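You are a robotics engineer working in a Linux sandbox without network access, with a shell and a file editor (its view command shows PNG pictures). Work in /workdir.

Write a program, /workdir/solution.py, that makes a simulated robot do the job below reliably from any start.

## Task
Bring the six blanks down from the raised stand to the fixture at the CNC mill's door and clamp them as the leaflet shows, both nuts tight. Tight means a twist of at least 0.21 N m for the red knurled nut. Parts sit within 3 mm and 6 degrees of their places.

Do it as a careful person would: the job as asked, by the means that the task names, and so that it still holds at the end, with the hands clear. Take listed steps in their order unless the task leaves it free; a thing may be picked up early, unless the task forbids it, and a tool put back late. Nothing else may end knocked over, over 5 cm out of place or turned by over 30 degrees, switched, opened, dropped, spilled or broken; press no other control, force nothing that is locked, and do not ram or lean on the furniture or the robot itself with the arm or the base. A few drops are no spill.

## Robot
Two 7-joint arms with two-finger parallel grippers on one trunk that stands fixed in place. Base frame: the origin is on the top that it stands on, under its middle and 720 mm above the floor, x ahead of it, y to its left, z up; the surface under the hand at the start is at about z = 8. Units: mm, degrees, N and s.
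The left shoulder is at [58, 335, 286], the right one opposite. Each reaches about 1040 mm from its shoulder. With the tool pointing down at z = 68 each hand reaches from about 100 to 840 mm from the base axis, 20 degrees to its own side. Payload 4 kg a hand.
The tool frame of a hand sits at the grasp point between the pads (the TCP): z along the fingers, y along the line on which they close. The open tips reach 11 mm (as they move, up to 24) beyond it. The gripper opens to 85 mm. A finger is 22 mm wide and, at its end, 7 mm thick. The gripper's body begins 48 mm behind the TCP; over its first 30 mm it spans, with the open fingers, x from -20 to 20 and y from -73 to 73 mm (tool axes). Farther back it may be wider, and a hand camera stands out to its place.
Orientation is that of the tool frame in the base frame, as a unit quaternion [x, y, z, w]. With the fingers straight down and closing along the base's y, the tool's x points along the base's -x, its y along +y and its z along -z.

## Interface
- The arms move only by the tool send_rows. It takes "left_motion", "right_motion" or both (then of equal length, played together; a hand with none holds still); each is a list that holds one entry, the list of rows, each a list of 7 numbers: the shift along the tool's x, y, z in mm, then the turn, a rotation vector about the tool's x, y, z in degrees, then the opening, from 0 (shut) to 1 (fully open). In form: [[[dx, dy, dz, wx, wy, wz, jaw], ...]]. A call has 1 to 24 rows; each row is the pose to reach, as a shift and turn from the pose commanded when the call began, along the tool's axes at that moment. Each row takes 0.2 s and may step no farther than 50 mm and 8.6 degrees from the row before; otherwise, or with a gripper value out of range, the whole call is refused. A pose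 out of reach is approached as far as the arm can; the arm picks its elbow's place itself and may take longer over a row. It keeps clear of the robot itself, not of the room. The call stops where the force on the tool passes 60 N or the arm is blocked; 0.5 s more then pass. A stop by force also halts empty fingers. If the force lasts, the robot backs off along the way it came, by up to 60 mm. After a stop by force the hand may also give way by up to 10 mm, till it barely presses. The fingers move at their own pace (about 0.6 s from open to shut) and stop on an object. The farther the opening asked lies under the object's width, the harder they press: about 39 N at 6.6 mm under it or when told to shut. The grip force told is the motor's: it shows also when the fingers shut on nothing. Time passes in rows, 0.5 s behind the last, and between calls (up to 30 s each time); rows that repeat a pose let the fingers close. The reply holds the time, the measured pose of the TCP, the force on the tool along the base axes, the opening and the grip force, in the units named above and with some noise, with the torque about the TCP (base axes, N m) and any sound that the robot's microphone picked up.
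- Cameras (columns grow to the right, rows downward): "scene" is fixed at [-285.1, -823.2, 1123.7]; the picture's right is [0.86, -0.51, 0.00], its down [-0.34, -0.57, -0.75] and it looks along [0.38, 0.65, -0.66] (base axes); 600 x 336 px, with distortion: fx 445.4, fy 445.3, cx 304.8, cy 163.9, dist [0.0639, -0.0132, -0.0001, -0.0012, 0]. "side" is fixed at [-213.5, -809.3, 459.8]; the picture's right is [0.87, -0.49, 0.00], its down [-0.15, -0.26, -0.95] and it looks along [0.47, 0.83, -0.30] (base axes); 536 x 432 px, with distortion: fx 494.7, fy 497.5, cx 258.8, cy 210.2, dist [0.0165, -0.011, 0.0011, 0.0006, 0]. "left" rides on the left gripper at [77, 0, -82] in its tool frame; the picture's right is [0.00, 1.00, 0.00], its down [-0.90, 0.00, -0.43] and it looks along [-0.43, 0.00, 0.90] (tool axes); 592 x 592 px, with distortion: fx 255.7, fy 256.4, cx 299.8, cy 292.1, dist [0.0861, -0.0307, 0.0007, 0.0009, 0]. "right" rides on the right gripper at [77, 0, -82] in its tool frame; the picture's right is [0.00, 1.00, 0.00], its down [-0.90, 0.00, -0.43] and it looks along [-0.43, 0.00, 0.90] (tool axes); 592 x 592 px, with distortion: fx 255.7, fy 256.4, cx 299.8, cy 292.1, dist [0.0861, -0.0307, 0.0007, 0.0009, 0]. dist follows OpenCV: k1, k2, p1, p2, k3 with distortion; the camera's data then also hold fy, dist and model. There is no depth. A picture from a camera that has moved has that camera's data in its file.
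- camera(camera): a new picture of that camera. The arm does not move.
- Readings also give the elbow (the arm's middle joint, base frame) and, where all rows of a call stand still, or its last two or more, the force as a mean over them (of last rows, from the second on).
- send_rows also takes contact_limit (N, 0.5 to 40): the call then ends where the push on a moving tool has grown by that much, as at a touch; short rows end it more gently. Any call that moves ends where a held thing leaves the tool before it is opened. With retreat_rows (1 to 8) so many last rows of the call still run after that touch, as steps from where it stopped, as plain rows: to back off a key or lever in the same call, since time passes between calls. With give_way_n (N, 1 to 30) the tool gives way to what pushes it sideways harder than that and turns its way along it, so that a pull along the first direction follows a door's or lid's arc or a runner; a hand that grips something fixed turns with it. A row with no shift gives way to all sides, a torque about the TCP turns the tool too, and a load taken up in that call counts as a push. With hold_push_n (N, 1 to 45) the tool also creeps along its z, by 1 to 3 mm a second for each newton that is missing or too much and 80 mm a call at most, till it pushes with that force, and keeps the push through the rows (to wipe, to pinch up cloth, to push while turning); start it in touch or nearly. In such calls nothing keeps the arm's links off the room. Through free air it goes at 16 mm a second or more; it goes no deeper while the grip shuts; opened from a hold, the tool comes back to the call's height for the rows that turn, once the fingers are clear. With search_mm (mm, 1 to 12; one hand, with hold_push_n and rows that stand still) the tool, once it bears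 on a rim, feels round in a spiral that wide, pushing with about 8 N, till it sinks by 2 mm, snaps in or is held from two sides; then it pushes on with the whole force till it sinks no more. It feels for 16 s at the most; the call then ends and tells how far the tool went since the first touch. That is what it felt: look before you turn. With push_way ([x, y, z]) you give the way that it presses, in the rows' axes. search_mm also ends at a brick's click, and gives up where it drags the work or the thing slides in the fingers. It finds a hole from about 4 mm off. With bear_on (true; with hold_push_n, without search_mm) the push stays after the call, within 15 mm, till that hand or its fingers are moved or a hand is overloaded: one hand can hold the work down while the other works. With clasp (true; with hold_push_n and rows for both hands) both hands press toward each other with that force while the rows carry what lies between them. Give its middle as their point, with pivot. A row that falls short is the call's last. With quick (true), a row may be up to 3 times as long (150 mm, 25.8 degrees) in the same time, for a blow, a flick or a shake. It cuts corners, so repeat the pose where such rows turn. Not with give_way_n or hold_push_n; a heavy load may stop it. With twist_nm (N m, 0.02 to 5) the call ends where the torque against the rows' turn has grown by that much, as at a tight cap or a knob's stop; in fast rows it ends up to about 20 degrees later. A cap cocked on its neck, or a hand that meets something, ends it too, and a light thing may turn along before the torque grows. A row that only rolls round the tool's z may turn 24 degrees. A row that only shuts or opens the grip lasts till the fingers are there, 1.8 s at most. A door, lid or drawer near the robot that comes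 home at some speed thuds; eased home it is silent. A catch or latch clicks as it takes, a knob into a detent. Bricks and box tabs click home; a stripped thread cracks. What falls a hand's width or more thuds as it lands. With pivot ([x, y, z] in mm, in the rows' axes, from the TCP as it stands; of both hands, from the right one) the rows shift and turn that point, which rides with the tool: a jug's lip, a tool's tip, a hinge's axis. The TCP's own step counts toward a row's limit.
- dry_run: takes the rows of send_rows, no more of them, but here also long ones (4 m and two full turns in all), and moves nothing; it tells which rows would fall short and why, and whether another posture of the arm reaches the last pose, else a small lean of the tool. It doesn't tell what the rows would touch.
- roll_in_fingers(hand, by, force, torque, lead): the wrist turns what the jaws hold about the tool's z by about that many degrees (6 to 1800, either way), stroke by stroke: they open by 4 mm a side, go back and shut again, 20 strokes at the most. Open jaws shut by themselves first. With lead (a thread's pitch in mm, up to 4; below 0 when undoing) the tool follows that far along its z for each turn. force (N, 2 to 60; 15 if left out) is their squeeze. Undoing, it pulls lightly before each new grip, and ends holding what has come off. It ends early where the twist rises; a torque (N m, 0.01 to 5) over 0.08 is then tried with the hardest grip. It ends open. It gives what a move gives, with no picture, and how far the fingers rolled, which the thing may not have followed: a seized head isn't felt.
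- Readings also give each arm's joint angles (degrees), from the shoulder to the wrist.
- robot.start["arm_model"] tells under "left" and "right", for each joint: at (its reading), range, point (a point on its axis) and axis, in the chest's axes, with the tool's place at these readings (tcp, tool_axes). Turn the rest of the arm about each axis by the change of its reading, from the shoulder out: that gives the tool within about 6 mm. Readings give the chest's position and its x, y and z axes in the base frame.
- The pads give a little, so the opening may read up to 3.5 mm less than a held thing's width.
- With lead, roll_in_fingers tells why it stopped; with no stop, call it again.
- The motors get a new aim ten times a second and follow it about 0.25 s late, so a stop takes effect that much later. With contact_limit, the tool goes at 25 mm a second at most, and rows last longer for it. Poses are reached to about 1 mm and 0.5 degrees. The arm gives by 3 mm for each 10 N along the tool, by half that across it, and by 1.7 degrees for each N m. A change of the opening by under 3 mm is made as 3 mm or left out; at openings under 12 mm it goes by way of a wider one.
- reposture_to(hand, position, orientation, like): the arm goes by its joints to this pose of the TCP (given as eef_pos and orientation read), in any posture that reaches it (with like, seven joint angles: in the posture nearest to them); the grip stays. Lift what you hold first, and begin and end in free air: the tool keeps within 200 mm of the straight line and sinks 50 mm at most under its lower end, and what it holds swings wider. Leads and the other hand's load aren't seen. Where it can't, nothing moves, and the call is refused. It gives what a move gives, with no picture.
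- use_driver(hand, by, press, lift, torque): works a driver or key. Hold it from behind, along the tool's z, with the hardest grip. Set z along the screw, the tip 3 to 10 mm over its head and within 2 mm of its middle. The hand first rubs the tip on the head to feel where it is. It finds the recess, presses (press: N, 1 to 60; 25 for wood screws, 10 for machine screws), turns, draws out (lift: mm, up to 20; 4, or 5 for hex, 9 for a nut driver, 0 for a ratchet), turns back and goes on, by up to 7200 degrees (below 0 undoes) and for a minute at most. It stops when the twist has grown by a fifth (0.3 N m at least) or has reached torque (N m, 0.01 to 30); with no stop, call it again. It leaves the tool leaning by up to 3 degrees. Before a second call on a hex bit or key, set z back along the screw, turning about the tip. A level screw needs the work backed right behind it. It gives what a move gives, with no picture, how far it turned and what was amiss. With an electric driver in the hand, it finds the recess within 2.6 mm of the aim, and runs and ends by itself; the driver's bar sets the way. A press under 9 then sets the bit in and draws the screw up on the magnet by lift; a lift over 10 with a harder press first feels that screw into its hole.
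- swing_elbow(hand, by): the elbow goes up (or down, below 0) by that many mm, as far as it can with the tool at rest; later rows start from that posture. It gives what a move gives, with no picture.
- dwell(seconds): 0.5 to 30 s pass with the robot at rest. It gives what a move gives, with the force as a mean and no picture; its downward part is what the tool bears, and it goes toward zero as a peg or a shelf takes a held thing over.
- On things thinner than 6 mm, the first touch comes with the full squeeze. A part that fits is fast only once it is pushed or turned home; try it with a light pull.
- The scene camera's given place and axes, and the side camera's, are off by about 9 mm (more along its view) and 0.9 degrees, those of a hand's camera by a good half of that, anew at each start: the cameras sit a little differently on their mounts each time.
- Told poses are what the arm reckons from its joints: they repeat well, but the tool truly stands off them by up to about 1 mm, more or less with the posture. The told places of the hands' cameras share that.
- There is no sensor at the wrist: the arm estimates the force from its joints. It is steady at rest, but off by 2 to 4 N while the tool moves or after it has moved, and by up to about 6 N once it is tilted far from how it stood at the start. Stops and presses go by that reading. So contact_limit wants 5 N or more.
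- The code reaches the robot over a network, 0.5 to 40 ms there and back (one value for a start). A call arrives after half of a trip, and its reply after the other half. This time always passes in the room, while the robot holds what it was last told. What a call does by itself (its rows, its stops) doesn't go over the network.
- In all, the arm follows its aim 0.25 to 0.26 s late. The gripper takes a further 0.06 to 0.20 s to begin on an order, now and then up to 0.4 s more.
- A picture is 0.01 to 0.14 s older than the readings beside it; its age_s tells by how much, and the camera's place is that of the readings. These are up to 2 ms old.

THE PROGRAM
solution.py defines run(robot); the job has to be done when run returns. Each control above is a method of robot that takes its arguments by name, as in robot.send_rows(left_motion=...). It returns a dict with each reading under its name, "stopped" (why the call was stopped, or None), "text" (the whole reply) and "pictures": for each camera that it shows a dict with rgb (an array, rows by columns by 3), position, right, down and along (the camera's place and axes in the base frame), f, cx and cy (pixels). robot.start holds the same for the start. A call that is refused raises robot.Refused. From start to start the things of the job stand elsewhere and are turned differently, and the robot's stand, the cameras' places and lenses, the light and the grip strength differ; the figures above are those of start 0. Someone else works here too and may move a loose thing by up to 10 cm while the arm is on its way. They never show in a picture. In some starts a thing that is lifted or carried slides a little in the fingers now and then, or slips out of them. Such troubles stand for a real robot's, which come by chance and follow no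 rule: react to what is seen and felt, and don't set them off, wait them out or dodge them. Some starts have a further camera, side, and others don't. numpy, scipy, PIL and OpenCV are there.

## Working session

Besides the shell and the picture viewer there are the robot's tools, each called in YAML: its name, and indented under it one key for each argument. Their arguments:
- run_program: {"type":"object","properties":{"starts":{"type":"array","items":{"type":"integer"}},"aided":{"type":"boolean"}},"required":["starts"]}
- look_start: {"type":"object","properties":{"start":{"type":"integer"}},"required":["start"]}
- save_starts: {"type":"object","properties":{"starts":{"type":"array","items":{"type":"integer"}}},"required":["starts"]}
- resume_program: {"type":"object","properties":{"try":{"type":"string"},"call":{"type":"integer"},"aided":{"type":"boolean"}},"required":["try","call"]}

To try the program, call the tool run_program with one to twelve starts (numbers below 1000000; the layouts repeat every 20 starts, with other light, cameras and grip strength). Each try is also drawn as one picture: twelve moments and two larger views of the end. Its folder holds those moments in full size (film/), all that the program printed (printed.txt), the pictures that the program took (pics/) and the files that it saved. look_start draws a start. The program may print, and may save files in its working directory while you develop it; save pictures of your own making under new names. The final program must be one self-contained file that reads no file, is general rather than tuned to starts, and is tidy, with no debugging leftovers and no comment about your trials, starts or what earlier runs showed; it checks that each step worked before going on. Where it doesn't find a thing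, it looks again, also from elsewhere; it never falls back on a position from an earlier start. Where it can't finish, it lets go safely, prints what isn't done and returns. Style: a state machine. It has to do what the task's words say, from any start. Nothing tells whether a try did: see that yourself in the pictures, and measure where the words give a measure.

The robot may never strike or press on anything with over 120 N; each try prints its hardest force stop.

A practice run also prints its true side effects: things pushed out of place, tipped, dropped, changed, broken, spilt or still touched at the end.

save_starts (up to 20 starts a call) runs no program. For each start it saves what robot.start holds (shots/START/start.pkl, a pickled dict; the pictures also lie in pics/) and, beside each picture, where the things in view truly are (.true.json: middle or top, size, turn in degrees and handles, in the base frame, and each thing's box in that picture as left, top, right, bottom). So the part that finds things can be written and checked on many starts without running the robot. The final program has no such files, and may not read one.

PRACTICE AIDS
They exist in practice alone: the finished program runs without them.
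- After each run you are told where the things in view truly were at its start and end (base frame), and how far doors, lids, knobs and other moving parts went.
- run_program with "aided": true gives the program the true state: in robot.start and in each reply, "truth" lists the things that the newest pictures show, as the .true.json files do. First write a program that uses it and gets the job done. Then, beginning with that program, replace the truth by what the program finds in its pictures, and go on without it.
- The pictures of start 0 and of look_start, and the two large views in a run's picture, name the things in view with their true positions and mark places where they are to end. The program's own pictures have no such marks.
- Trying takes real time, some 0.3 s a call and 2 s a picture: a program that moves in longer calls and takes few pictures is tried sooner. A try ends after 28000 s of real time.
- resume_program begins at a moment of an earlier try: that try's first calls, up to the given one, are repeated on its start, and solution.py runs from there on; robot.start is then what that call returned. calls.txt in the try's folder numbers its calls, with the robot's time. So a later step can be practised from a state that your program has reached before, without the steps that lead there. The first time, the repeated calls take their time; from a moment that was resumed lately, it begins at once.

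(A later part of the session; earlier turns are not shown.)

```bash
cd /workdir && cat src/c_space.py src/d_arm.py
```

```text
# ---------------------------------------------------------------------------------------------
# Room for the arms
# ---------------------------------------------------------------------------------------------

# Boxes (low corner, high corner) in the fixture's frame, which the mill and its slide share.
SURFACES = [((-2000, -2000, -50), (2000, 2000, 0)),           # bench
            ((-93, -138, 0), (182, 138, 8)),                  # base of the slide
            ((-85, -97, 0), (192, -77, 42)),                  # its runners
            ((-85, 77, 0), (192, 97, 42)),
            ((-67, -133.5, 0), (67, 133.5, PLATE_TOP))]       # fixture plate
MILL = [((199, -302, 0), (700, 515, 505)),                    # housing
        ((187, -195, 0), (250, 515, 32)),                     # door rail
        ((185, 145, 0), (250, 515, 435)),                     # open door
        ((148, 155, 190), (250, 180, 400)),                   # its handle
        ((188, -302, 110), (250, -170, 480)),                 # keypad
        ((164, -268, 154), (250, -204, 218)),                 # emergency stop
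        ((170, -500, 0), (500, -302, 80)),                    # room for the leaflet beside the mill
        ((130, -900, 0), (500, -500, 80)),
        ((195, -900, 0), (500, -302, 330))]
# Rods (end, end, radius) in the base frame: the robot's camera mast.
MAST = [((0, 0, 0), (0, 0, 52), 48), ((0, 0, 0), (0, 0, 110), 25),
        ((-105, 0, 108), (57, 0, 108), 32), ((-10, 0, 110), (-150, 0, 800), 20)]
STAND_TOP = 100.0
TALLEST_PART = 46.0
UPPER_ARM, FOREARM, HAND = 421.0, 315.0, 309.6


class Cell:
    """The things that stand fast round the fixture."""

    def __init__(self, fixture, shoulders):
        self.fixture = fixture
        self.surfaces = list(SURFACES)
        self.rods = MAST + [(*fixture.out([(*stud, 0), (*stud, STUD_TOP)]), 4) for stud in STUDS.values()]
        for x, y, z in shoulders:
            self.rods += [((x, y, 0), (x, y, z), 48), ((x, y, z - 55), (x, y, z + 55), 60)]

    def ground(self, points):
        """Height of the surface under each point."""
        flat = self.fixture.into(points)[..., :2]
        return np.max([high[2] * ((flat > low[:2]) & (flat < high[:2])).all(-1)
                       for low, high in self.surfaces], axis=0)

    def spots(self, eye, middle, reach):
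        """A fine grid of the places near `middle` on which a part would be in sight of the eye."""
        x, y = np.mgrid[-reach:reach:2.0, -reach:reach:2.0].reshape(2, -1)
        spots = np.column_stack([x + middle[0], y + middle[1], 0 * x])
        spots = spots[(spots[:, 0] > -60) & (self.fixture.into(spots)[:, 0] < 260)]
        spots[:, 2] = self.ground(spots)
        for level in (PLATE_TOP, STAND_TOP):
            tops = spots + 20 * UP
            passing = tops + (eye - tops) * ((level - tops[:, 2]) / (eye[2] - tops[:, 2]))[:, None]
            spots = spots[(tops[:, 2] > level) | (self.ground(passing) < level)]
        return spots

    def solids(self, rods, cushion=0.0):
        """Everything a hand could meet. A cushion raises the surfaces, for parts not yet seen."""
        raised = np.array(self.surfaces, float) + [(0, 0, 0), (0, 0, cushion)]
        return Solids(self.fixture, np.concatenate([raised, MILL]), self.rods + rods)


class Solids:
    def __init__(self, frame, boxes, rods):
        self.frame, self.boxes = frame, boxes
        first, last, self.radii = (np.array(column, float) for column in zip(*rods))
        self.middles, self.axes = (first + last) / 2, unit(last - first)
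        self.halves = np.linalg.norm(last - first, axis=1) / 2

    def gap(self, points):
        """Each point's distance from the nearest solid; below zero inside one."""
        flat = points.reshape(-1, 3)
        along = flat @ self.axes.T - (self.middles * self.axes).sum(1)
        across = np.sqrt(np.maximum(cdist(flat, self.middles, "sqeuclidean") - along ** 2, 0))
        gap = self.outside(np.abs(along) - self.halves, across - self.radii).min(1)
        local = self.frame.into(flat)
        for low, high in self.boxes:
            gap = np.minimum(gap, self.outside(*np.maximum(low - local, local - high).T))
        return gap.reshape(points.shape[:-1])

    @staticmethod
    def outside(*excesses):
        return np.sqrt(sum(np.maximum(e, 0) ** 2 for e in excesses)) + np.minimum(np.max(excesses, 0), 0)


def rods_of(parts):
    return [(*part.station(np.array(ends)), r) for part in parts for r, *ends in part.kind.drums]


def hand_spheres(opening, load=None):
    """Spheres (x, y, z, radius) in the tool frame that wrap the hand and what it carries."""
    tip, inner, outer, crank = finger_joints(opening)
    quarter = [(x, *(tip + (3.5, -z)), 4.2) for x in (2.5, 7.5) for z in (3.8, 12, 22)]
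    quarter += [(4, *(tip + (9, -31)), 9.5), (11, *inner, 11), (6, *outer, 13), (6, *crank, 15)]
    spheres = [(a * x, b * y, z, r) for x, y, z, r in quarter for a in (-1, 1) for b in (-1, 1)]
    spheres += [(0, -16, -72, 26), (0, 16, -72, 26), (-42, 0, -103, 29), (83, 0, -94, 28),
                (55, 0, -120, 24), (62, -30, -152, 25), (62, 30, -152, 25)]
    spheres += [(0, 0, z, 47) for z in (-120, -155, -190, -225)] + [(0, 0, -265, 58), (0, 0, -HAND, 66)]
    if load:
        spheres += [(*load.station(h), r) for r, *ends in load.kind.drums for h in ends if h > load.kind.foot]
    return np.array(spheres, float)


def posture(shoulder, poses):
    """Elbow and wrist of an arm that keeps its elbow up, and the degrees left to its joints' limits."""
    axes = attitude(poses[..., 3], poses[..., 4])
    wrist = poses[..., :3] - (PINCH + HAND) * axes[..., 2]
    span = np.linalg.norm(wrist - shoulder, axis=-1, keepdims=True)
    out = (wrist - shoulder) / span
    side = unit(np.cross(UP, out))
    along = np.clip((span ** 2 + UPPER_ARM ** 2 - FOREARM ** 2) / (2 * span), 0, UPPER_ARM)
    elbow = shoulder + along * out + np.sqrt(UPPER_ARM ** 2 - along ** 2) * np.cross(out, side)
    forearm = unit(wrist - elbow)
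    hinge = unit(np.cross(forearm, axes[..., 2]))
    bend, twist, pitch, roll = (
        np.degrees(np.arccos(np.clip((a * b).sum(-1), -1, 1)))
        for a, b in ((unit(elbow - shoulder), forearm), (side, hinge), (forearm, axes[..., 2]),
                     (-hinge, axes[..., 1])))
    swing = np.abs(heading_of(out))
    play = [bend - 22, 2 * (143 - bend), 100 - twist, pitch - 12, 112 - pitch, 174 - roll, 140 - swing]
    return elbow, wrist, np.min(play, axis=0)


def in_steps(waypoints, shift, turn):
    """The poses after the first waypoint, in steps of at most that shift and that turn."""
    steps = []
    for a, b in itertools.pairwise(np.asarray(waypoints, float)):
        count = max(np.linalg.norm((b - a)[:3]) / shift, np.linalg.norm((b - a)[3:]) / turn, 1e-9)
        steps.append(np.linspace(a, b, int(np.ceil(count)) + 1)[1:])
    return np.concatenate(steps)


def raised(poses, by):
    return poses + np.multiply.outer(by, (0, 0, 1, 0, 0))


def turned(pose, clockwise):
    return pose - np.array([0, 0, 0, clockwise, 0])


def ranked(poses, costs):
    return poses[np.argsort(costs)[:np.isfinite(costs).sum()]]


def turning_room(poses, costs):
    """For rings of poses over all YAWS: how far the hand can turn clockwise from each."""
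    yaws, able = poses[:, 3].reshape(-1, len(YAWS)), np.isfinite(costs).reshape(-1, len(YAWS))
    room, free = np.zeros(yaws.shape), able.copy()
    for step in range(1, len(YAWS)):
        free &= np.roll(able, step, 1) & (np.roll(yaws, step, 1) < yaws)
        room[free] = YAWS[step]
    return room.ravel()


class Reach:
    """What one arm can do among given solids."""

    def __init__(self, shoulder, solids, opening, load=None):
        self.shoulder, self.solids = shoulder, solids
        self.spheres = hand_spheres(opening, load)

    def clearance(self, poses):
        elbow, wrist, _ = posture(self.shoulder, poses)
        hand = np.einsum("nij,sj->nsi", attitude(poses[:, 3], poses[:, 4]), self.spheres[:, :3] - PINCH * UP)
        links = [a + share * (elbow - a) for a, shares in ((wrist, (0.2, 0.4, 0.6, 0.8, 1)),
                                                           (self.shoulder, (0.45, 0.65, 0.85)))
                 for share in shares]
        centres = np.concatenate([poses[:, None, :3] + hand, np.stack(links, 1)], 1)
        return (self.solids.gap(centres) - np.append(self.spheres[:, 3], [62] * len(links))).min(1)

    def strain(self, poses, lifts=(0,)):
        """How awkward each pose is, with the straight way up from it: infinite if it won't do."""
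        column = np.stack([raised(poses, lift) for lift in lifts])
        play = posture(self.shoulder, column)[2].min(0)
        strain = np.where(play > 0, np.exp(-np.abs(play) / 8), np.inf)
        for level in column:
            able = np.isfinite(strain)
            if able.any():
                gap = self.clearance(level[able])
                strain[able] += np.where(gap > 0, np.exp(-np.abs(gap) / 8) * 2 / len(lifts), np.inf)
        return strain

    def route(self, start, goal):
        """Waypoints that keep clear from start to goal, or None: a roadmap checked as it is needed."""
        ends = np.array([start, goal])
        dice = np.random.default_rng(0)
        between = start + dice.uniform(-0.3, 1.3, (250, 1)).clip(0, 1) * (goal - start)
        between = raised(between, dice.uniform(0, 160, 250)) + dice.normal(0, (50, 50, 0, 25, 12), (250, 5))
        over = [(*end[:2], max(end[2], z), *end[3:]) for end in ends for z in (140, 205, 260)]
        nodes = unwound(self.shoulder, np.concatenate([ends, over, between]))
        end_gaps, end_play = self.clearance(ends), posture(self.shoulder, ends)[2]

        def passable(poses):
            away = cdist(poses * POSE_SCALE, ends * POSE_SCALE)
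            wanted_gap = np.minimum((end_gaps - 1 + 0.12 * away).min(1), 14)
            wanted_play = np.minimum((end_play - 1 + 0.01 * away).min(1), 6)
            return (self.clearance(poses) > wanted_gap) & (posture(self.shoulder, poses)[2] > wanted_play)

        nodes = nodes[passable(nodes)]
        lengths = cdist(nodes * POSE_SCALE, nodes * POSE_SCALE) + 20
        for _ in range(600):
            before = dijkstra(lengths, indices=1, return_predecessors=True)[1]
            path = [0]
            while path[-1] != 1 and before[path[-1]] >= 0:
                path.append(before[path[-1]])
            if path[-1] != 1:
                break
            blocked = [(a, b) for a, b in itertools.pairwise(path)
                       if not passable(in_steps(nodes[[a, b]], 15, 6)).all()]
            if not blocked:
                return nodes[path[1:]]
            for a, b in blocked:
                lengths[a, b] = lengths[b, a] = np.inf
        return None


POSE_SCALE = np.array([1, 1, 1, 3, 4])


def unwound(shoulder, poses):
    """The same poses with yaws counted from the wrist's stop, so that no way between two crosses it."""
    poses = np.array(poses, float)
    stop = heading_of(posture(shoulder, poses)[1] - shoulder)
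    poses[..., 3] = stop + (poses[..., 3] - stop) % 360
    return poses


# ---------------------------------------------------------------------------------------------
# An arm
# ---------------------------------------------------------------------------------------------


class Arm:
    def __init__(self, robot, side):
        self.robot, self.side = robot, side
        chest = Frame(np.array(robot.start["chest position"]), np.array(robot.start["chest axes"]).T)
        joints = robot.start["arm_model"][side]["point"]
        self.shoulder = chest.out([*joints[0][:2], joints[1][2]])
        self.mount = np.zeros(6)
        self.fixture = None    # as this arm's own camera and joints place it
        self.load = None       # the part in the fingers, in the tool frame
        self.parked = False
        self.read(robot.start)
        self.aim, self.opening = self.tool, min(self.width, FULL_OPENING)

    def read(self, reply):
        position, orientation, self.width, self.elbow = (
            reply[f"{self.side}_{name}"] for name in ("eef_pos", "orientation", "width", "elbow"))
        self.tool = Frame(np.array(position, float), Rotation.from_quat(orientation).as_matrix())

    @property
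    def pose(self):
        yaw = heading_of(self.aim.axes[:, 1]) - 90
        return unwound(self.shoulder, [*self.aim.out(PINCH * UP), yaw, slope(-self.aim.axes[:, 2], yaw)])

    def rods(self):
        tips, flange, wrist = self.tool.out(np.outer((25, -180, -HAND), UP))
        return [(self.shoulder, self.elbow, 55), (self.elbow, wrist, 55), (wrist, flange, 55),
                (flange, tips, 105)]

    def grips(self, kind):
        return -4.5 < self.width - kind.width < 3

    def view(self, reply):
        return View(reply["pictures"][self.side], self.tool, self.width, self.mount)

    def look(self):
        return self.view(self.robot.camera(camera=self.side))

    def motion(self, poses, openings):
        axes = attitude(poses[:, 3], poses[:, 4])
        turns = Rotation.from_matrix(self.aim.axes.T @ axes).as_rotvec(degrees=True)
        for before, turn in itertools.pairwise(turns):
            if np.linalg.norm(turn - before) > 180:
                turn -= 360 * unit(turn)
        shifts = self.aim.into(poses[:, :3] - PINCH * axes[..., 2])
        return {f"{self.side}_motion": [np.column_stack([shifts, turns, openings / FULL_OPENING]).tolist()]}

    def play(self, poses, opening=None, keep_aim=False, **limits):
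        """Runs the poses as rows and returns why they were stopped, if they were. The next rows
        count from the measured pose, unless the hand is held by a fixed thing (`keep_aim`)."""
        openings = np.broadcast_to(self.opening if opening is None else opening, len(poses))
        self.parked = False
        for rows in np.array_split(np.arange(len(poses)), -(-len(poses) // 24)):
            reply = self.robot.send_rows(**self.motion(poses[rows], openings[rows]), **limits)
            self.read(reply)
            axes = attitude(*poses[rows[-1], 3:])
            self.aim, self.opening = Frame(poses[rows[-1], :3] - PINCH * axes[:, 2], axes), openings[rows[-1]]
            miss = np.linalg.norm(self.aim.out(np.eye(3) * 50) - self.tool.out(np.eye(3) * 50), axis=1).max()
            if reply["stopped"] or miss > 3 or not keep_aim:
                self.aim = self.tool
            if self.load and not self.grips(self.load.kind):
                raise Setback(f"the {self.load.kind.name} slipped")
            if not limits and (reply["stopped"] or miss > 8):
                raise Setback(f"the {self.side} hand did not get to its aim: {reply['stopped']}")
            if reply["stopped"]:
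                break
        return reply["stopped"]

    def move(self, *waypoints, shift=38, turn=7, **options):
        steps = in_steps([self.pose, *waypoints], shift, turn)
        return self.play(np.concatenate([steps, steps[-1:]]), **options)

    def creep(self, pose, shift=4):
        """Goes slowly toward a pose till the hand meets something; returns the way left."""
        self.move(pose, shift=shift, contact_limit=12)
        return np.linalg.norm(self.pose[:3] - pose[:3])

    def set_opening(self, opening):
        self.play(np.array([self.pose] * 2), opening)

    def feel_for_hole(self):
        self.play(np.array([self.pose] * 2), hold_push_n=10, search_mm=5, push_way=(-UP @ self.aim.axes).tolist())

    def can_follow(self, waypoints):
        steps = in_steps([self.pose, *waypoints], 30, 10)
        steps = steps[np.linspace(0, len(steps) - 1, min(len(steps), 24)).astype(int)]
        return "fall short" not in self.robot.dry_run(**self.motion(steps, np.full(len(steps), self.opening)))["text"]

    def keep_elbow_up(self):
        sag = posture(self.shoulder, self.pose)[0][2] - self.elbow[2]
        if sag > 50:
            self.read(self.robot.swing_elbow(hand=self.side, by=float(sag)))
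            self.aim = self.tool
```

```bash
cd /workdir && cat src/e_job.py
```

```text
# ---------------------------------------------------------------------------------------------
# The job
# ---------------------------------------------------------------------------------------------

PARKING = {"left": (100, 820, 290, 150, 0), "right": (280, -240, 300, -60, 0)}
# Hand poses to look from, in the fixture's frame.
CALIBRATION_VIEWS = {
    "left": [(27, 250, 300, 0, 0), (7, 230, 250, -90, -15), (27, 180, 230, -170, 0),
             (7, 130, 200, 110, 20), (15, 30, 190, 65, 25)],
    "right": [(20, -200, 280, 0, 0), (25, -130, 200, -50, 10), (5, -60, 190, -95, 25),
              (10, -150, 220, -165, 5)]}
SEARCH_VIEWS = {
    "left": [(20, 260, 250, 110, 20), (30, 30, 240, 80, 20), (-110, 200, 250, 170, 0),
             (60, 150, 240, 160, 10), (0, 430, 250, 130, 15), (0, 300, 250, -60, 0)],
    "right": [(0, -270, 230, -90, 20), (20, -90, 230, -90, 20), (-90, -200, 230, -50, 10),
              (20, -460, 250, -30, 0), (70, -220, 230, -160, 10), (-30, -380, 250, -170, 0)]}
CHECK_VIEWS = {"left": [(15, 60, 200, 80, 25), (30, 0, 220, 70, 20)],
               "right": [(5, -50, 200, -95, 25), (25, -110, 210, -50, 10)]}

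YAWS = np.arange(0.0, 360.0, 5.0)
LEANS = np.arange(-45.0, 66.0, 5.0)
BEST_GRIP_ANGLE = 24      # between hand and part: the camera then sees the held part well
HOVER = 60.0
PITCH = 1.25
THREAD_LENGTH = 7.3       # from the thread's start down to the nut's seat
TIGHT = 0.21
TORQUE_DOUBT = 0.2        # how far the arm's torque estimate may wander during a stroke


@dataclass(eq=False)
class Place:
    """Where a part is to be put, in the fixture's frame."""
    name: str
    kind: Kind
    centre: np.ndarray
    entry: float = 0.0     # the part meets its pocket or stud this far above
    hover: float = HOVER
    tilt: float = 0.0
    filled: bool = False
    done: bool = False     # filled, checked and, for a nut, tight


def leaflet_order():
    blanks = [Place(f"{kind.name} {number + 1}", kind, np.array([*stud + offset, PLATE_TOP + 22]), SPIGOT, 92)
              for kind, stud in STUDS.items() for number, offset in enumerate(AROUND_STUD)]
    return blanks + [Place(f"{kind.name} over the {metal.name}s", kind, np.array([*stud, height]),
                           STUD_TOP - kind.foot - height, STUD_TOP + 24 - kind.foot - height)
                     for kind, height in ((CLAMP, 108.0), (NUT, 128.0 + THREAD_LENGTH))
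                     for metal, stud in STUDS.items()]


def spare_places(kind, tilt):
    """Places on the bench, between the arms, where a part can be put down for a new grip."""
    spots = sorted(itertools.product((-60, 0, 60), (-400, -330, -260, -200)),
                   key=lambda spot: np.hypot(spot[0], spot[1] + 270))
    return [Place("the bench", kind, np.array([*spot, kind.rest_height(tilt)]), tilt=tilt) for spot in spots]


@dataclass
class Plan:
    cost: float
    arm: Arm
    part: Part
    picks: np.ndarray      # hand poses, the best first
    place: Place


class State(Enum):
    LOCATE = auto()        # find the fixture roughly
    CALIBRATE = auto()     # calibrate both hand cameras on it, and take stock
    CHOOSE = auto()        # next place of the leaflet, and a part and an arm for it
    SEARCH = auto()
    APPROACH = auto()
    GRIP = auto()
    CARRY = auto()
    LOWER = auto()
    START_THREAD = auto()
    RUN_DOWN = auto()
    TIGHTEN = auto()
    RELEASE = auto()
    CHECK = auto()
    RECOVER = auto()
    FINISH = auto()
    END = auto()


class Job:
    """The state machine. Each state is the method of the same name and returns the next state."""

    def __init__(self, robot):
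        self.robot = robot
        self.arms = [Arm(robot, "left"), Arm(robot, "right")]
        self.cell = None
        self.seats = leaflet_order()
        self.loose = []
        self.dropped = set()       # kinds of which one may lie on its side
        self.viewpoints = None     # those left in the running search
        self.plan = None
        self.pick = None
        self.setbacks = 0          # since the last seat was done

    def run(self):
        state = State.LOCATE
        while state is not State.END:
            try:
                state = getattr(self, state.name.lower())()
            except (Setback, self.robot.Refused) as setback:
                print(f"{state.name}: {setback}")
                self.setbacks += 1
                state = State.RECOVER if self.setbacks < 12 else State.FINISH

    # What is known -----------------------------------------------------------------------------

    @property
    def seat(self):
        return next((seat for seat in self.seats if not seat.done), None)

    def wanted(self, kind):
        return sum(seat.kind is kind and not seat.filled for seat in self.seats)

    def at_hand(self, kind):
        return [part for part in self.loose if part.kind is kind]

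    def seated(self, seat):
        """The part in a seat, as it stands when all is done."""
        run_down = THREAD_LENGTH if seat.kind is NUT else 0
        return Part(seat.kind, self.arm.fixture.out(seat.centre - run_down * UP), UP)

    def notice(self, view, middle, reach):
        """Brings the list of loose parts up to date from a picture; returns those that it shows."""
        taken = [self.seated(seat) for seat in self.seats if seat.filled]
        vacant = [self.arm.fixture.out(seat.centre + seat.kind.foot * UP) for seat in self.seats]
        spots = self.cell.spots(view.eye.origin, middle, reach)
        found = find_parts(view, spots, np.array(vacant), self.dropped)
        found = [part for part in found if all(part.is_apart(other) for other in taken)]
        known = found + [old for old in self.loose if all(old.is_apart(part) for part in found)]
        self.loose = [part for kind in KINDS for part in [p for p in known if p.kind is kind][:self.wanted(kind)]]
        return [part for part in found if part in self.loose]

    # Getting about -----------------------------------------------------------------------------

    def reach(self, arm, opening, without=None):
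        """For work close to the parts, with the other arm out of the way."""
        parts = [part for part in self.loose if part is not without]
        parts += [self.seated(seat) for seat in self.seats if seat.filled]
        return Reach(arm.shoulder, self.cell.solids(rods_of(parts)), opening)

    def travel(self, goals, above=0.0, opening=None):
        """Takes the hand above the first of the poses that it can get to, and returns that pose."""
        arm = self.arm
        parts = self.loose + [self.seated(seat) for seat in self.seats if seat.filled]
        rods = rods_of(parts) + [rod for other in self.arms if other is not arm for rod in other.rods()]
        reach = Reach(arm.shoulder, self.cell.solids(rods, TALLEST_PART), max(arm.width, opening or 0), arm.load)
        for goal in unwound(arm.shoulder, goals[:10]):
            route = reach.route(arm.pose, raised(goal, above))
            if route is not None and arm.can_follow([*route, goal]):
                arm.move(*route, opening=opening)
                arm.keep_elbow_up()
                return goal
        raise Setback(f"no clear way for the {arm.side} hand")

    def park(self, arm):
        if not arm.parked:
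            self.arm = arm
            self.travel(PARKING[arm.side] + np.outer((0, -40, 40), (0, 0, 0, 1, 0)))
            arm.parked = True

    def use(self, arm):
        for other in self.arms:
            if other is not arm:
                self.park(other)
        self.arm = arm

    def look_from(self, wish):
        """A picture from about this pose in the fixture's frame."""
        fixture = self.cell.fixture
        wish = np.array([*fixture.out(wish[:3]), wish[3] + heading_of(fixture.axes[:, 0]), wish[4]])
        changes = np.array(list(itertools.product((0, -30, 30), (0, -40, 40), (0, 40), (0, -15, 15), (0, -8, 8))))
        cost = self.reach(self.arm, FULL_OPENING).strain(wish + changes) + 0.2 * (changes != 0).sum(1)
        self.travel(ranked(wish + changes, cost), opening=FULL_OPENING)
        return self.arm.look()

    # Planning a transfer -----------------------------------------------------------------------

    def pickings(self, arm, part):
        """Hand poses that take hold of a part, the hand's angle to the part in each, and their costs."""
        yaws = YAWS[::2] if part.is_upright else heading_of(part.axis) + np.array([0, 180, -12, 12, 168, 192])
        grid = np.array(list(itertools.product([0], [0], (0, 5, 10), yaws, LEANS)))
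        grid = grid[grid[:, 2] <= (0 if part.is_upright else 10)]
        poses = unwound(arm.shoulder, grid + (*part.centre, 0, 0))
        askew = np.abs(direction(poses[:, 3] + 90, 90.0) @ part.axis)
        costs = self.reach(arm, part.kind.opening).strain(poses, (0, HOVER / 2, HOVER)) + grid[:, 2] / 4 + 5 * askew
        angles = wrap(poses[:, 4] - slope(part.axis, poses[:, 3]))
        able = np.isfinite(costs)
        return poses[able], angles[able], costs[able]

    def placings(self, arm, place, leans, part=None):
        """Hand poses that put a part in a place, and their costs."""
        centre = arm.fixture.out(place.centre)
        poses = unwound(arm.shoulder, [(*centre, yaw, lean) for lean in leans for yaw in YAWS])
        costs = self.reach(arm, place.kind.let_go, part).strain(poses, (0, place.hover / 2, place.hover))
        if place.kind is NUT and place in self.seats:
            costs += 4 * np.exp(-turning_room(poses, costs) / 60)
        return poses, costs

    def plan_transfer(self, parts, places):
        """The easiest way to bring one of the parts to the first of the places that allows one."""
        options = [(arm, part, *self.pickings(arm, part)) for arm in self.arms for part in parts]
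        for place in places:
            plans = []
            for arm, part, picks, angles, pick_costs in options:
                leans = 5 * np.round(wrap(angles + place.tilt) / 5)
                if not np.isin(leans, LEANS).any():
                    continue
                puts, put_costs = self.placings(arm, place, np.intersect1d(leans, LEANS), part)
                onward = put_costs + np.abs(picks[:, 3, None] - puts[:, 3]) / 150
                costs = pick_costs + np.where(leans[:, None] == puts[:, 4], onward, np.inf).min(1)
                costs += np.abs(angles - BEST_GRIP_ANGLE) / 12 + np.abs(picks[:, 3] - arm.pose[3]) / 200
                plans.append(Plan(costs.min() + 0.2 * (arm is not self.arm), arm, part, ranked(picks, costs), place))
            plans = [plan for plan in plans if np.isfinite(plan.cost)]
            if plans:
                return min(plans, key=lambda plan: plan.cost)
        return None

    def free_places(self, kind, tilts, part=None):
        places = []
        for tilt in tilts:
            places += [place for place in spare_places(kind, tilt)
                       if all(other.distance(self.cell.fixture.out(place.centre)) > 75
                              for other in self.loose if other is not part)][:3]
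        return places

    def stroke(self, upright_only=False):
        """The first pose and the angle of the longest clockwise stroke round the seat's stud."""
        centre = self.seated(self.seat).centre
        poses = unwound(self.arm.shoulder, [(*centre, yaw, lean) for lean in (0, 10, 15, 20, 25, 30) for yaw in YAWS])
        costs = self.reach(self.arm, NUT.opening).strain(poses, (0, THREAD_LENGTH))
        room = turning_room(poses, np.where(costs < np.min(costs) + 0.5, costs, np.inf))
        best = np.argmax(np.minimum(room, 240) * np.where(poses[:, 4] == 0, 1.8, 1))
        if room[best] < 20:
            raise Setback("no room to turn the nut")
        angle = min(room[best], 240 if poses[best, 4] == 0 else 140)
        return turned(poses[best], (room[best] - angle) / 2), angle

    # The states --------------------------------------------------------------------------------

    def locate(self):
        for attempt, arm in itertools.product(range(3), self.arms):
            if attempt:
                arm.move(arm.pose + (min(200 - arm.pose[0], 0), 0, 0, 0, 0))
                arm.move(turned(arm.pose, 70))
            rough = spot_fixture(arm.look())
            if rough is not None:
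                self.cell = Cell(Frame.level(*rough[:2], 0, rough[3]), [each.shoulder for each in self.arms])
                return State.CALIBRATE
        print("The fixture is not in sight.")
        return State.FINISH

    def calibrate(self):
        views = []
        for arm in self.arms:
            self.use(arm)
            own = [self.look_from(raised(wish, 10.0 * self.setbacks)) for wish in CALIBRATION_VIEWS[arm.side]]
            arm.mount, arm.fixture = calibrate_camera(own)
            views += own
        self.cell = Cell(self.arms[0].fixture, [arm.shoulder for arm in self.arms])
        self.cell.surfaces.append(spot_stand(views, self.cell.fixture))
        for view in sorted(views, key=lambda view: -view.eye.origin[2]):
            self.notice(view, view.eye.origin, 0.7 * view.eye.origin[2])
        self.use(self.arms[0])
        return State.CHOOSE

    def choose(self):
        seat = self.seat
        if seat is None:
            return State.FINISH
        if seat.filled:
            return State.RUN_DOWN if seat.kind is NUT else State.CHECK
        parts = self.at_hand(seat.kind)
        if len(parts) < self.wanted(seat.kind) and self.viewpoints != []:
            return State.SEARCH
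        astray = [part for part in parts if not part.is_upright or self.cell.ground(part.middle) == PLATE_TOP]
        for group in [[part] for part in astray] + [parts] + [[part] for part in parts if part not in astray]:
            places = [seat]
            if len(group) == 1:
                lying = seat.kind.lying_tilt
                tilts = (0, lying, -lying) if tilt_of(group[0].axis) > 125 else (0,)
                places += self.free_places(seat.kind, tilts, group[0])
            self.plan = self.plan_transfer(group, places)
            if self.plan:
                return State.APPROACH
        self.loose = [part for part in self.loose if part not in parts]
        raise Setback(f"no {seat.kind.name} is in sight and in reach")

    def search(self):
        if self.viewpoints is None:
            here = self.cell.fixture.into(self.arm.pose[:3])
            self.viewpoints = sorted(((arm, wish) for arm in self.arms for wish in SEARCH_VIEWS[arm.side]),
                                     key=lambda view: (view[0] is not self.arm, np.linalg.norm(view[1][:3] - here)))
        arm, wish = self.viewpoints.pop(0)
        self.use(arm)
        view = self.look_from(wish)
        self.notice(view, view.eye.origin, 330)
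        return State.CHOOSE

    def approach(self):
        plan = self.plan
        self.use(plan.arm)
        pick = self.travel(plan.picks, HOVER, plan.part.kind.opening)
        self.loose.remove(plan.part)
        for part in self.notice(self.arm.look(), pick, 130):
            shift = part.centre - plan.part.centre
            if part.kind is plan.part.kind and np.linalg.norm(shift) < 15 and part.axis @ plan.part.axis > 0.99:
                plan.part, self.pick = part, pick + (*shift, 0, 0)
                if np.isfinite(self.reach(self.arm, part.kind.opening).strain(self.pick[None], (0, 20))[0]):
                    return State.GRIP
        raise Setback(f"the {plan.part.kind.name} is not as it was last seen")

    def grip(self):
        arm, part = self.arm, self.plan.part
        self.loose.remove(part)
        arm.move(raised(self.pick, 45))
        if arm.creep(self.pick, shift=5) > 3:
            raise Setback("the fingers met something")
        arm.set_opening(0)
        if not arm.grips(part.kind):
            raise Setback(f"the fingers did not shut on the {part.kind.name}")
        arm.load = part.seen_from(arm.tool)
        arm.load.centre[1] = 0
        arm.move(raised(self.pick, HOVER), shift=15)
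        return State.CARRY

    def carry(self):
        arm, place = self.arm, self.plan.place
        poses, costs = self.placings(arm, place, [wrap(arm.load.grip_angle + place.tilt)])
        self.travel(ranked(poses, costs + np.abs(poses[:, 3] - arm.pose[3]) / 150), place.hover)
        return State.LOWER

    def lower(self):
        arm, place = self.arm, self.plan.place
        arm.load = find_held(arm.look(), arm.load)
        yaw, lean = arm.pose[3], wrap(arm.load.grip_angle + place.tilt)
        if abs(lean - arm.pose[4]) > 6:
            raise Setback(f"the {place.kind.name} has turned in the fingers")
        pinch = arm.fixture.out(place.centre) + attitude(yaw, lean) @ (PINCH * UP - arm.load.centre)
        target = np.array([*pinch, yaw, lean])
        arm.move(raised(target, place.entry + 8), shift=20)
        arm.move(raised(target, place.entry + 3))
        arm.creep(raised(target, -2), shift=3 if place.entry > 5 else 1.5)
        slack = np.clip(place.entry / 3, 1.6, 6)
        if place.entry and arm.pose[2] > target[2] + slack:
            arm.feel_for_hole()
            arm.creep(raised(arm.pose, min(target[2] - 2 - arm.pose[2], -0.5)), shift=3)
            if arm.pose[2] > target[2] + slack + 1:
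                raise Setback(f"the {place.kind.name} does not go home")
        return State.START_THREAD if place is self.seat and place.kind is NUT else State.RELEASE

    def release(self):
        arm, place = self.arm, self.plan.place
        arm.load = None
        arm.set_opening(place.kind.let_go)
        arm.move(raised(arm.pose, HOVER), shift=15)
        if place is self.seat:
            place.filled = True
            return State.CHECK
        self.dropped.add(place.kind)
        self.viewpoints = None
        arm.set_opening(place.kind.opening)
        self.notice(arm.look(), arm.pose, 100)
        return State.CHOOSE

    def check(self):
        seat = self.seat
        self.arm.set_opening(seat.kind.opening)
        views = itertools.chain([self.arm.look()], map(self.look_from, CHECK_VIEWS[self.arm.side]))
        if not any(is_there(view, self.seated(seat)) for view in views):
            seat.filled = False
            self.dropped.add(seat.kind)
            raise Setback(f"the {seat.name} is not seen in its place")
        seat.done, self.setbacks, self.viewpoints = True, 0, None
        return State.CHOOSE

    def start_thread(self):
        arm = self.arm
        pose = arm.pose
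        poses = np.array([turned(pose, angle) for angle in YAWS])
        angle = min(turning_room(poses[::-1], self.reach(arm, NUT.let_go).strain(poses[::-1]))[-1] - 5, 120)
        arm.move(turned(pose, angle))
        arm.load = None
        low = arm.pose
        arm.move(raised(low, 4))
        print("pull", angle, arm.pose - low)
        arm.move(raised(arm.pose, -4))
        arm.set_opening(NUT.let_go)
        self.seat.filled = True
        return State.RUN_DOWN

    def twist(self, start, angle, torque, pace):
        """One stroke at the nut; true if it ended at that torque."""
        arm = self.arm
        back = in_steps([arm.pose, (*arm.pose[:3], *start[3:])], 10, 23 if start[4] == 0 else 8)
        poses = np.concatenate([[arm.pose], back, [start] * 3])
        arm.play(poses, [NUT.let_go + 3] * (len(poses) - 1) + [0], keep_aim=True)
        return "torque" in (arm.move(turned(start, angle), turn=pace, keep_aim=True, twist_nm=torque) or "")

    def run_down(self):
        arm = self.arm
        start, angle = self.stroke()
        if np.linalg.norm(arm.pose[:3] - start[:3]) > 12 or np.abs(arm.pose[3:] - start[3:]).max() > 0:
            arm.move(raised(arm.pose, 25), opening=NUT.let_go + 3)
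            self.travel([start], 35)
        height = THREAD_LENGTH
        arm.move(raised(start, height), shift=10, keep_aim=True)
        while height > -2 * PITCH:
            pace = 23 if start[4] == 0 and height > PITCH else 8
            if self.twist(raised(start, max(height, 0)), angle, 0.3, pace) and height < 1.5 * PITCH:
                break
            height -= PITCH * (start[3] - arm.pose[3] + 1) / 360
        self.pick = start
        return State.TIGHTEN

    def tighten(self):
        arm = self.arm
        felt = 0
        for attempt in range(8):
            arm.set_opening(NUT.let_go + 3)
            start = turned(self.pick, 7 * (attempt % 4))
            arm.move(start, keep_aim=True)
            felt += self.twist(start, 45, TIGHT + TORQUE_DOUBT, 2.5)
            if felt == 3:
                return State.RELEASE
        raise Setback("the nut does not come tight")

    def recover(self):
        arm = self.arm
        self.viewpoints = None
        if arm.load and not arm.grips(arm.load.kind):
            self.dropped.add(arm.load.kind)
            arm.load = None
        if not arm.load and arm.opening == 0:
            arm.set_opening(self.seat.kind.let_go)
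        if self.cell is None or any(each.fixture is None for each in self.arms):
            return State.CALIBRATE if self.cell else State.LOCATE
        height = arm.pose[2] - self.cell.ground(arm.pose[:3])
        if height < 70 or arm.load and height < 110:
            arm.move(raised(arm.pose, (115 if arm.load else 75) - height), shift=15)
        if not arm.load:
            return State.CHOOSE
        if self.setbacks % 3 == 0:
            self.plan.place = self.free_places(arm.load.kind, (0,))[0]
        return State.CARRY

    def finish(self):
        for arm in self.arms:
            self.park(arm)
        missing = [seat.name for seat in self.seats if not seat.done]
        print("Not done: " + "; ".join(missing) if missing else "The fixture is loaded and both nuts are tight.")
        return State.END


def run(robot):
    Job(robot).run()
```

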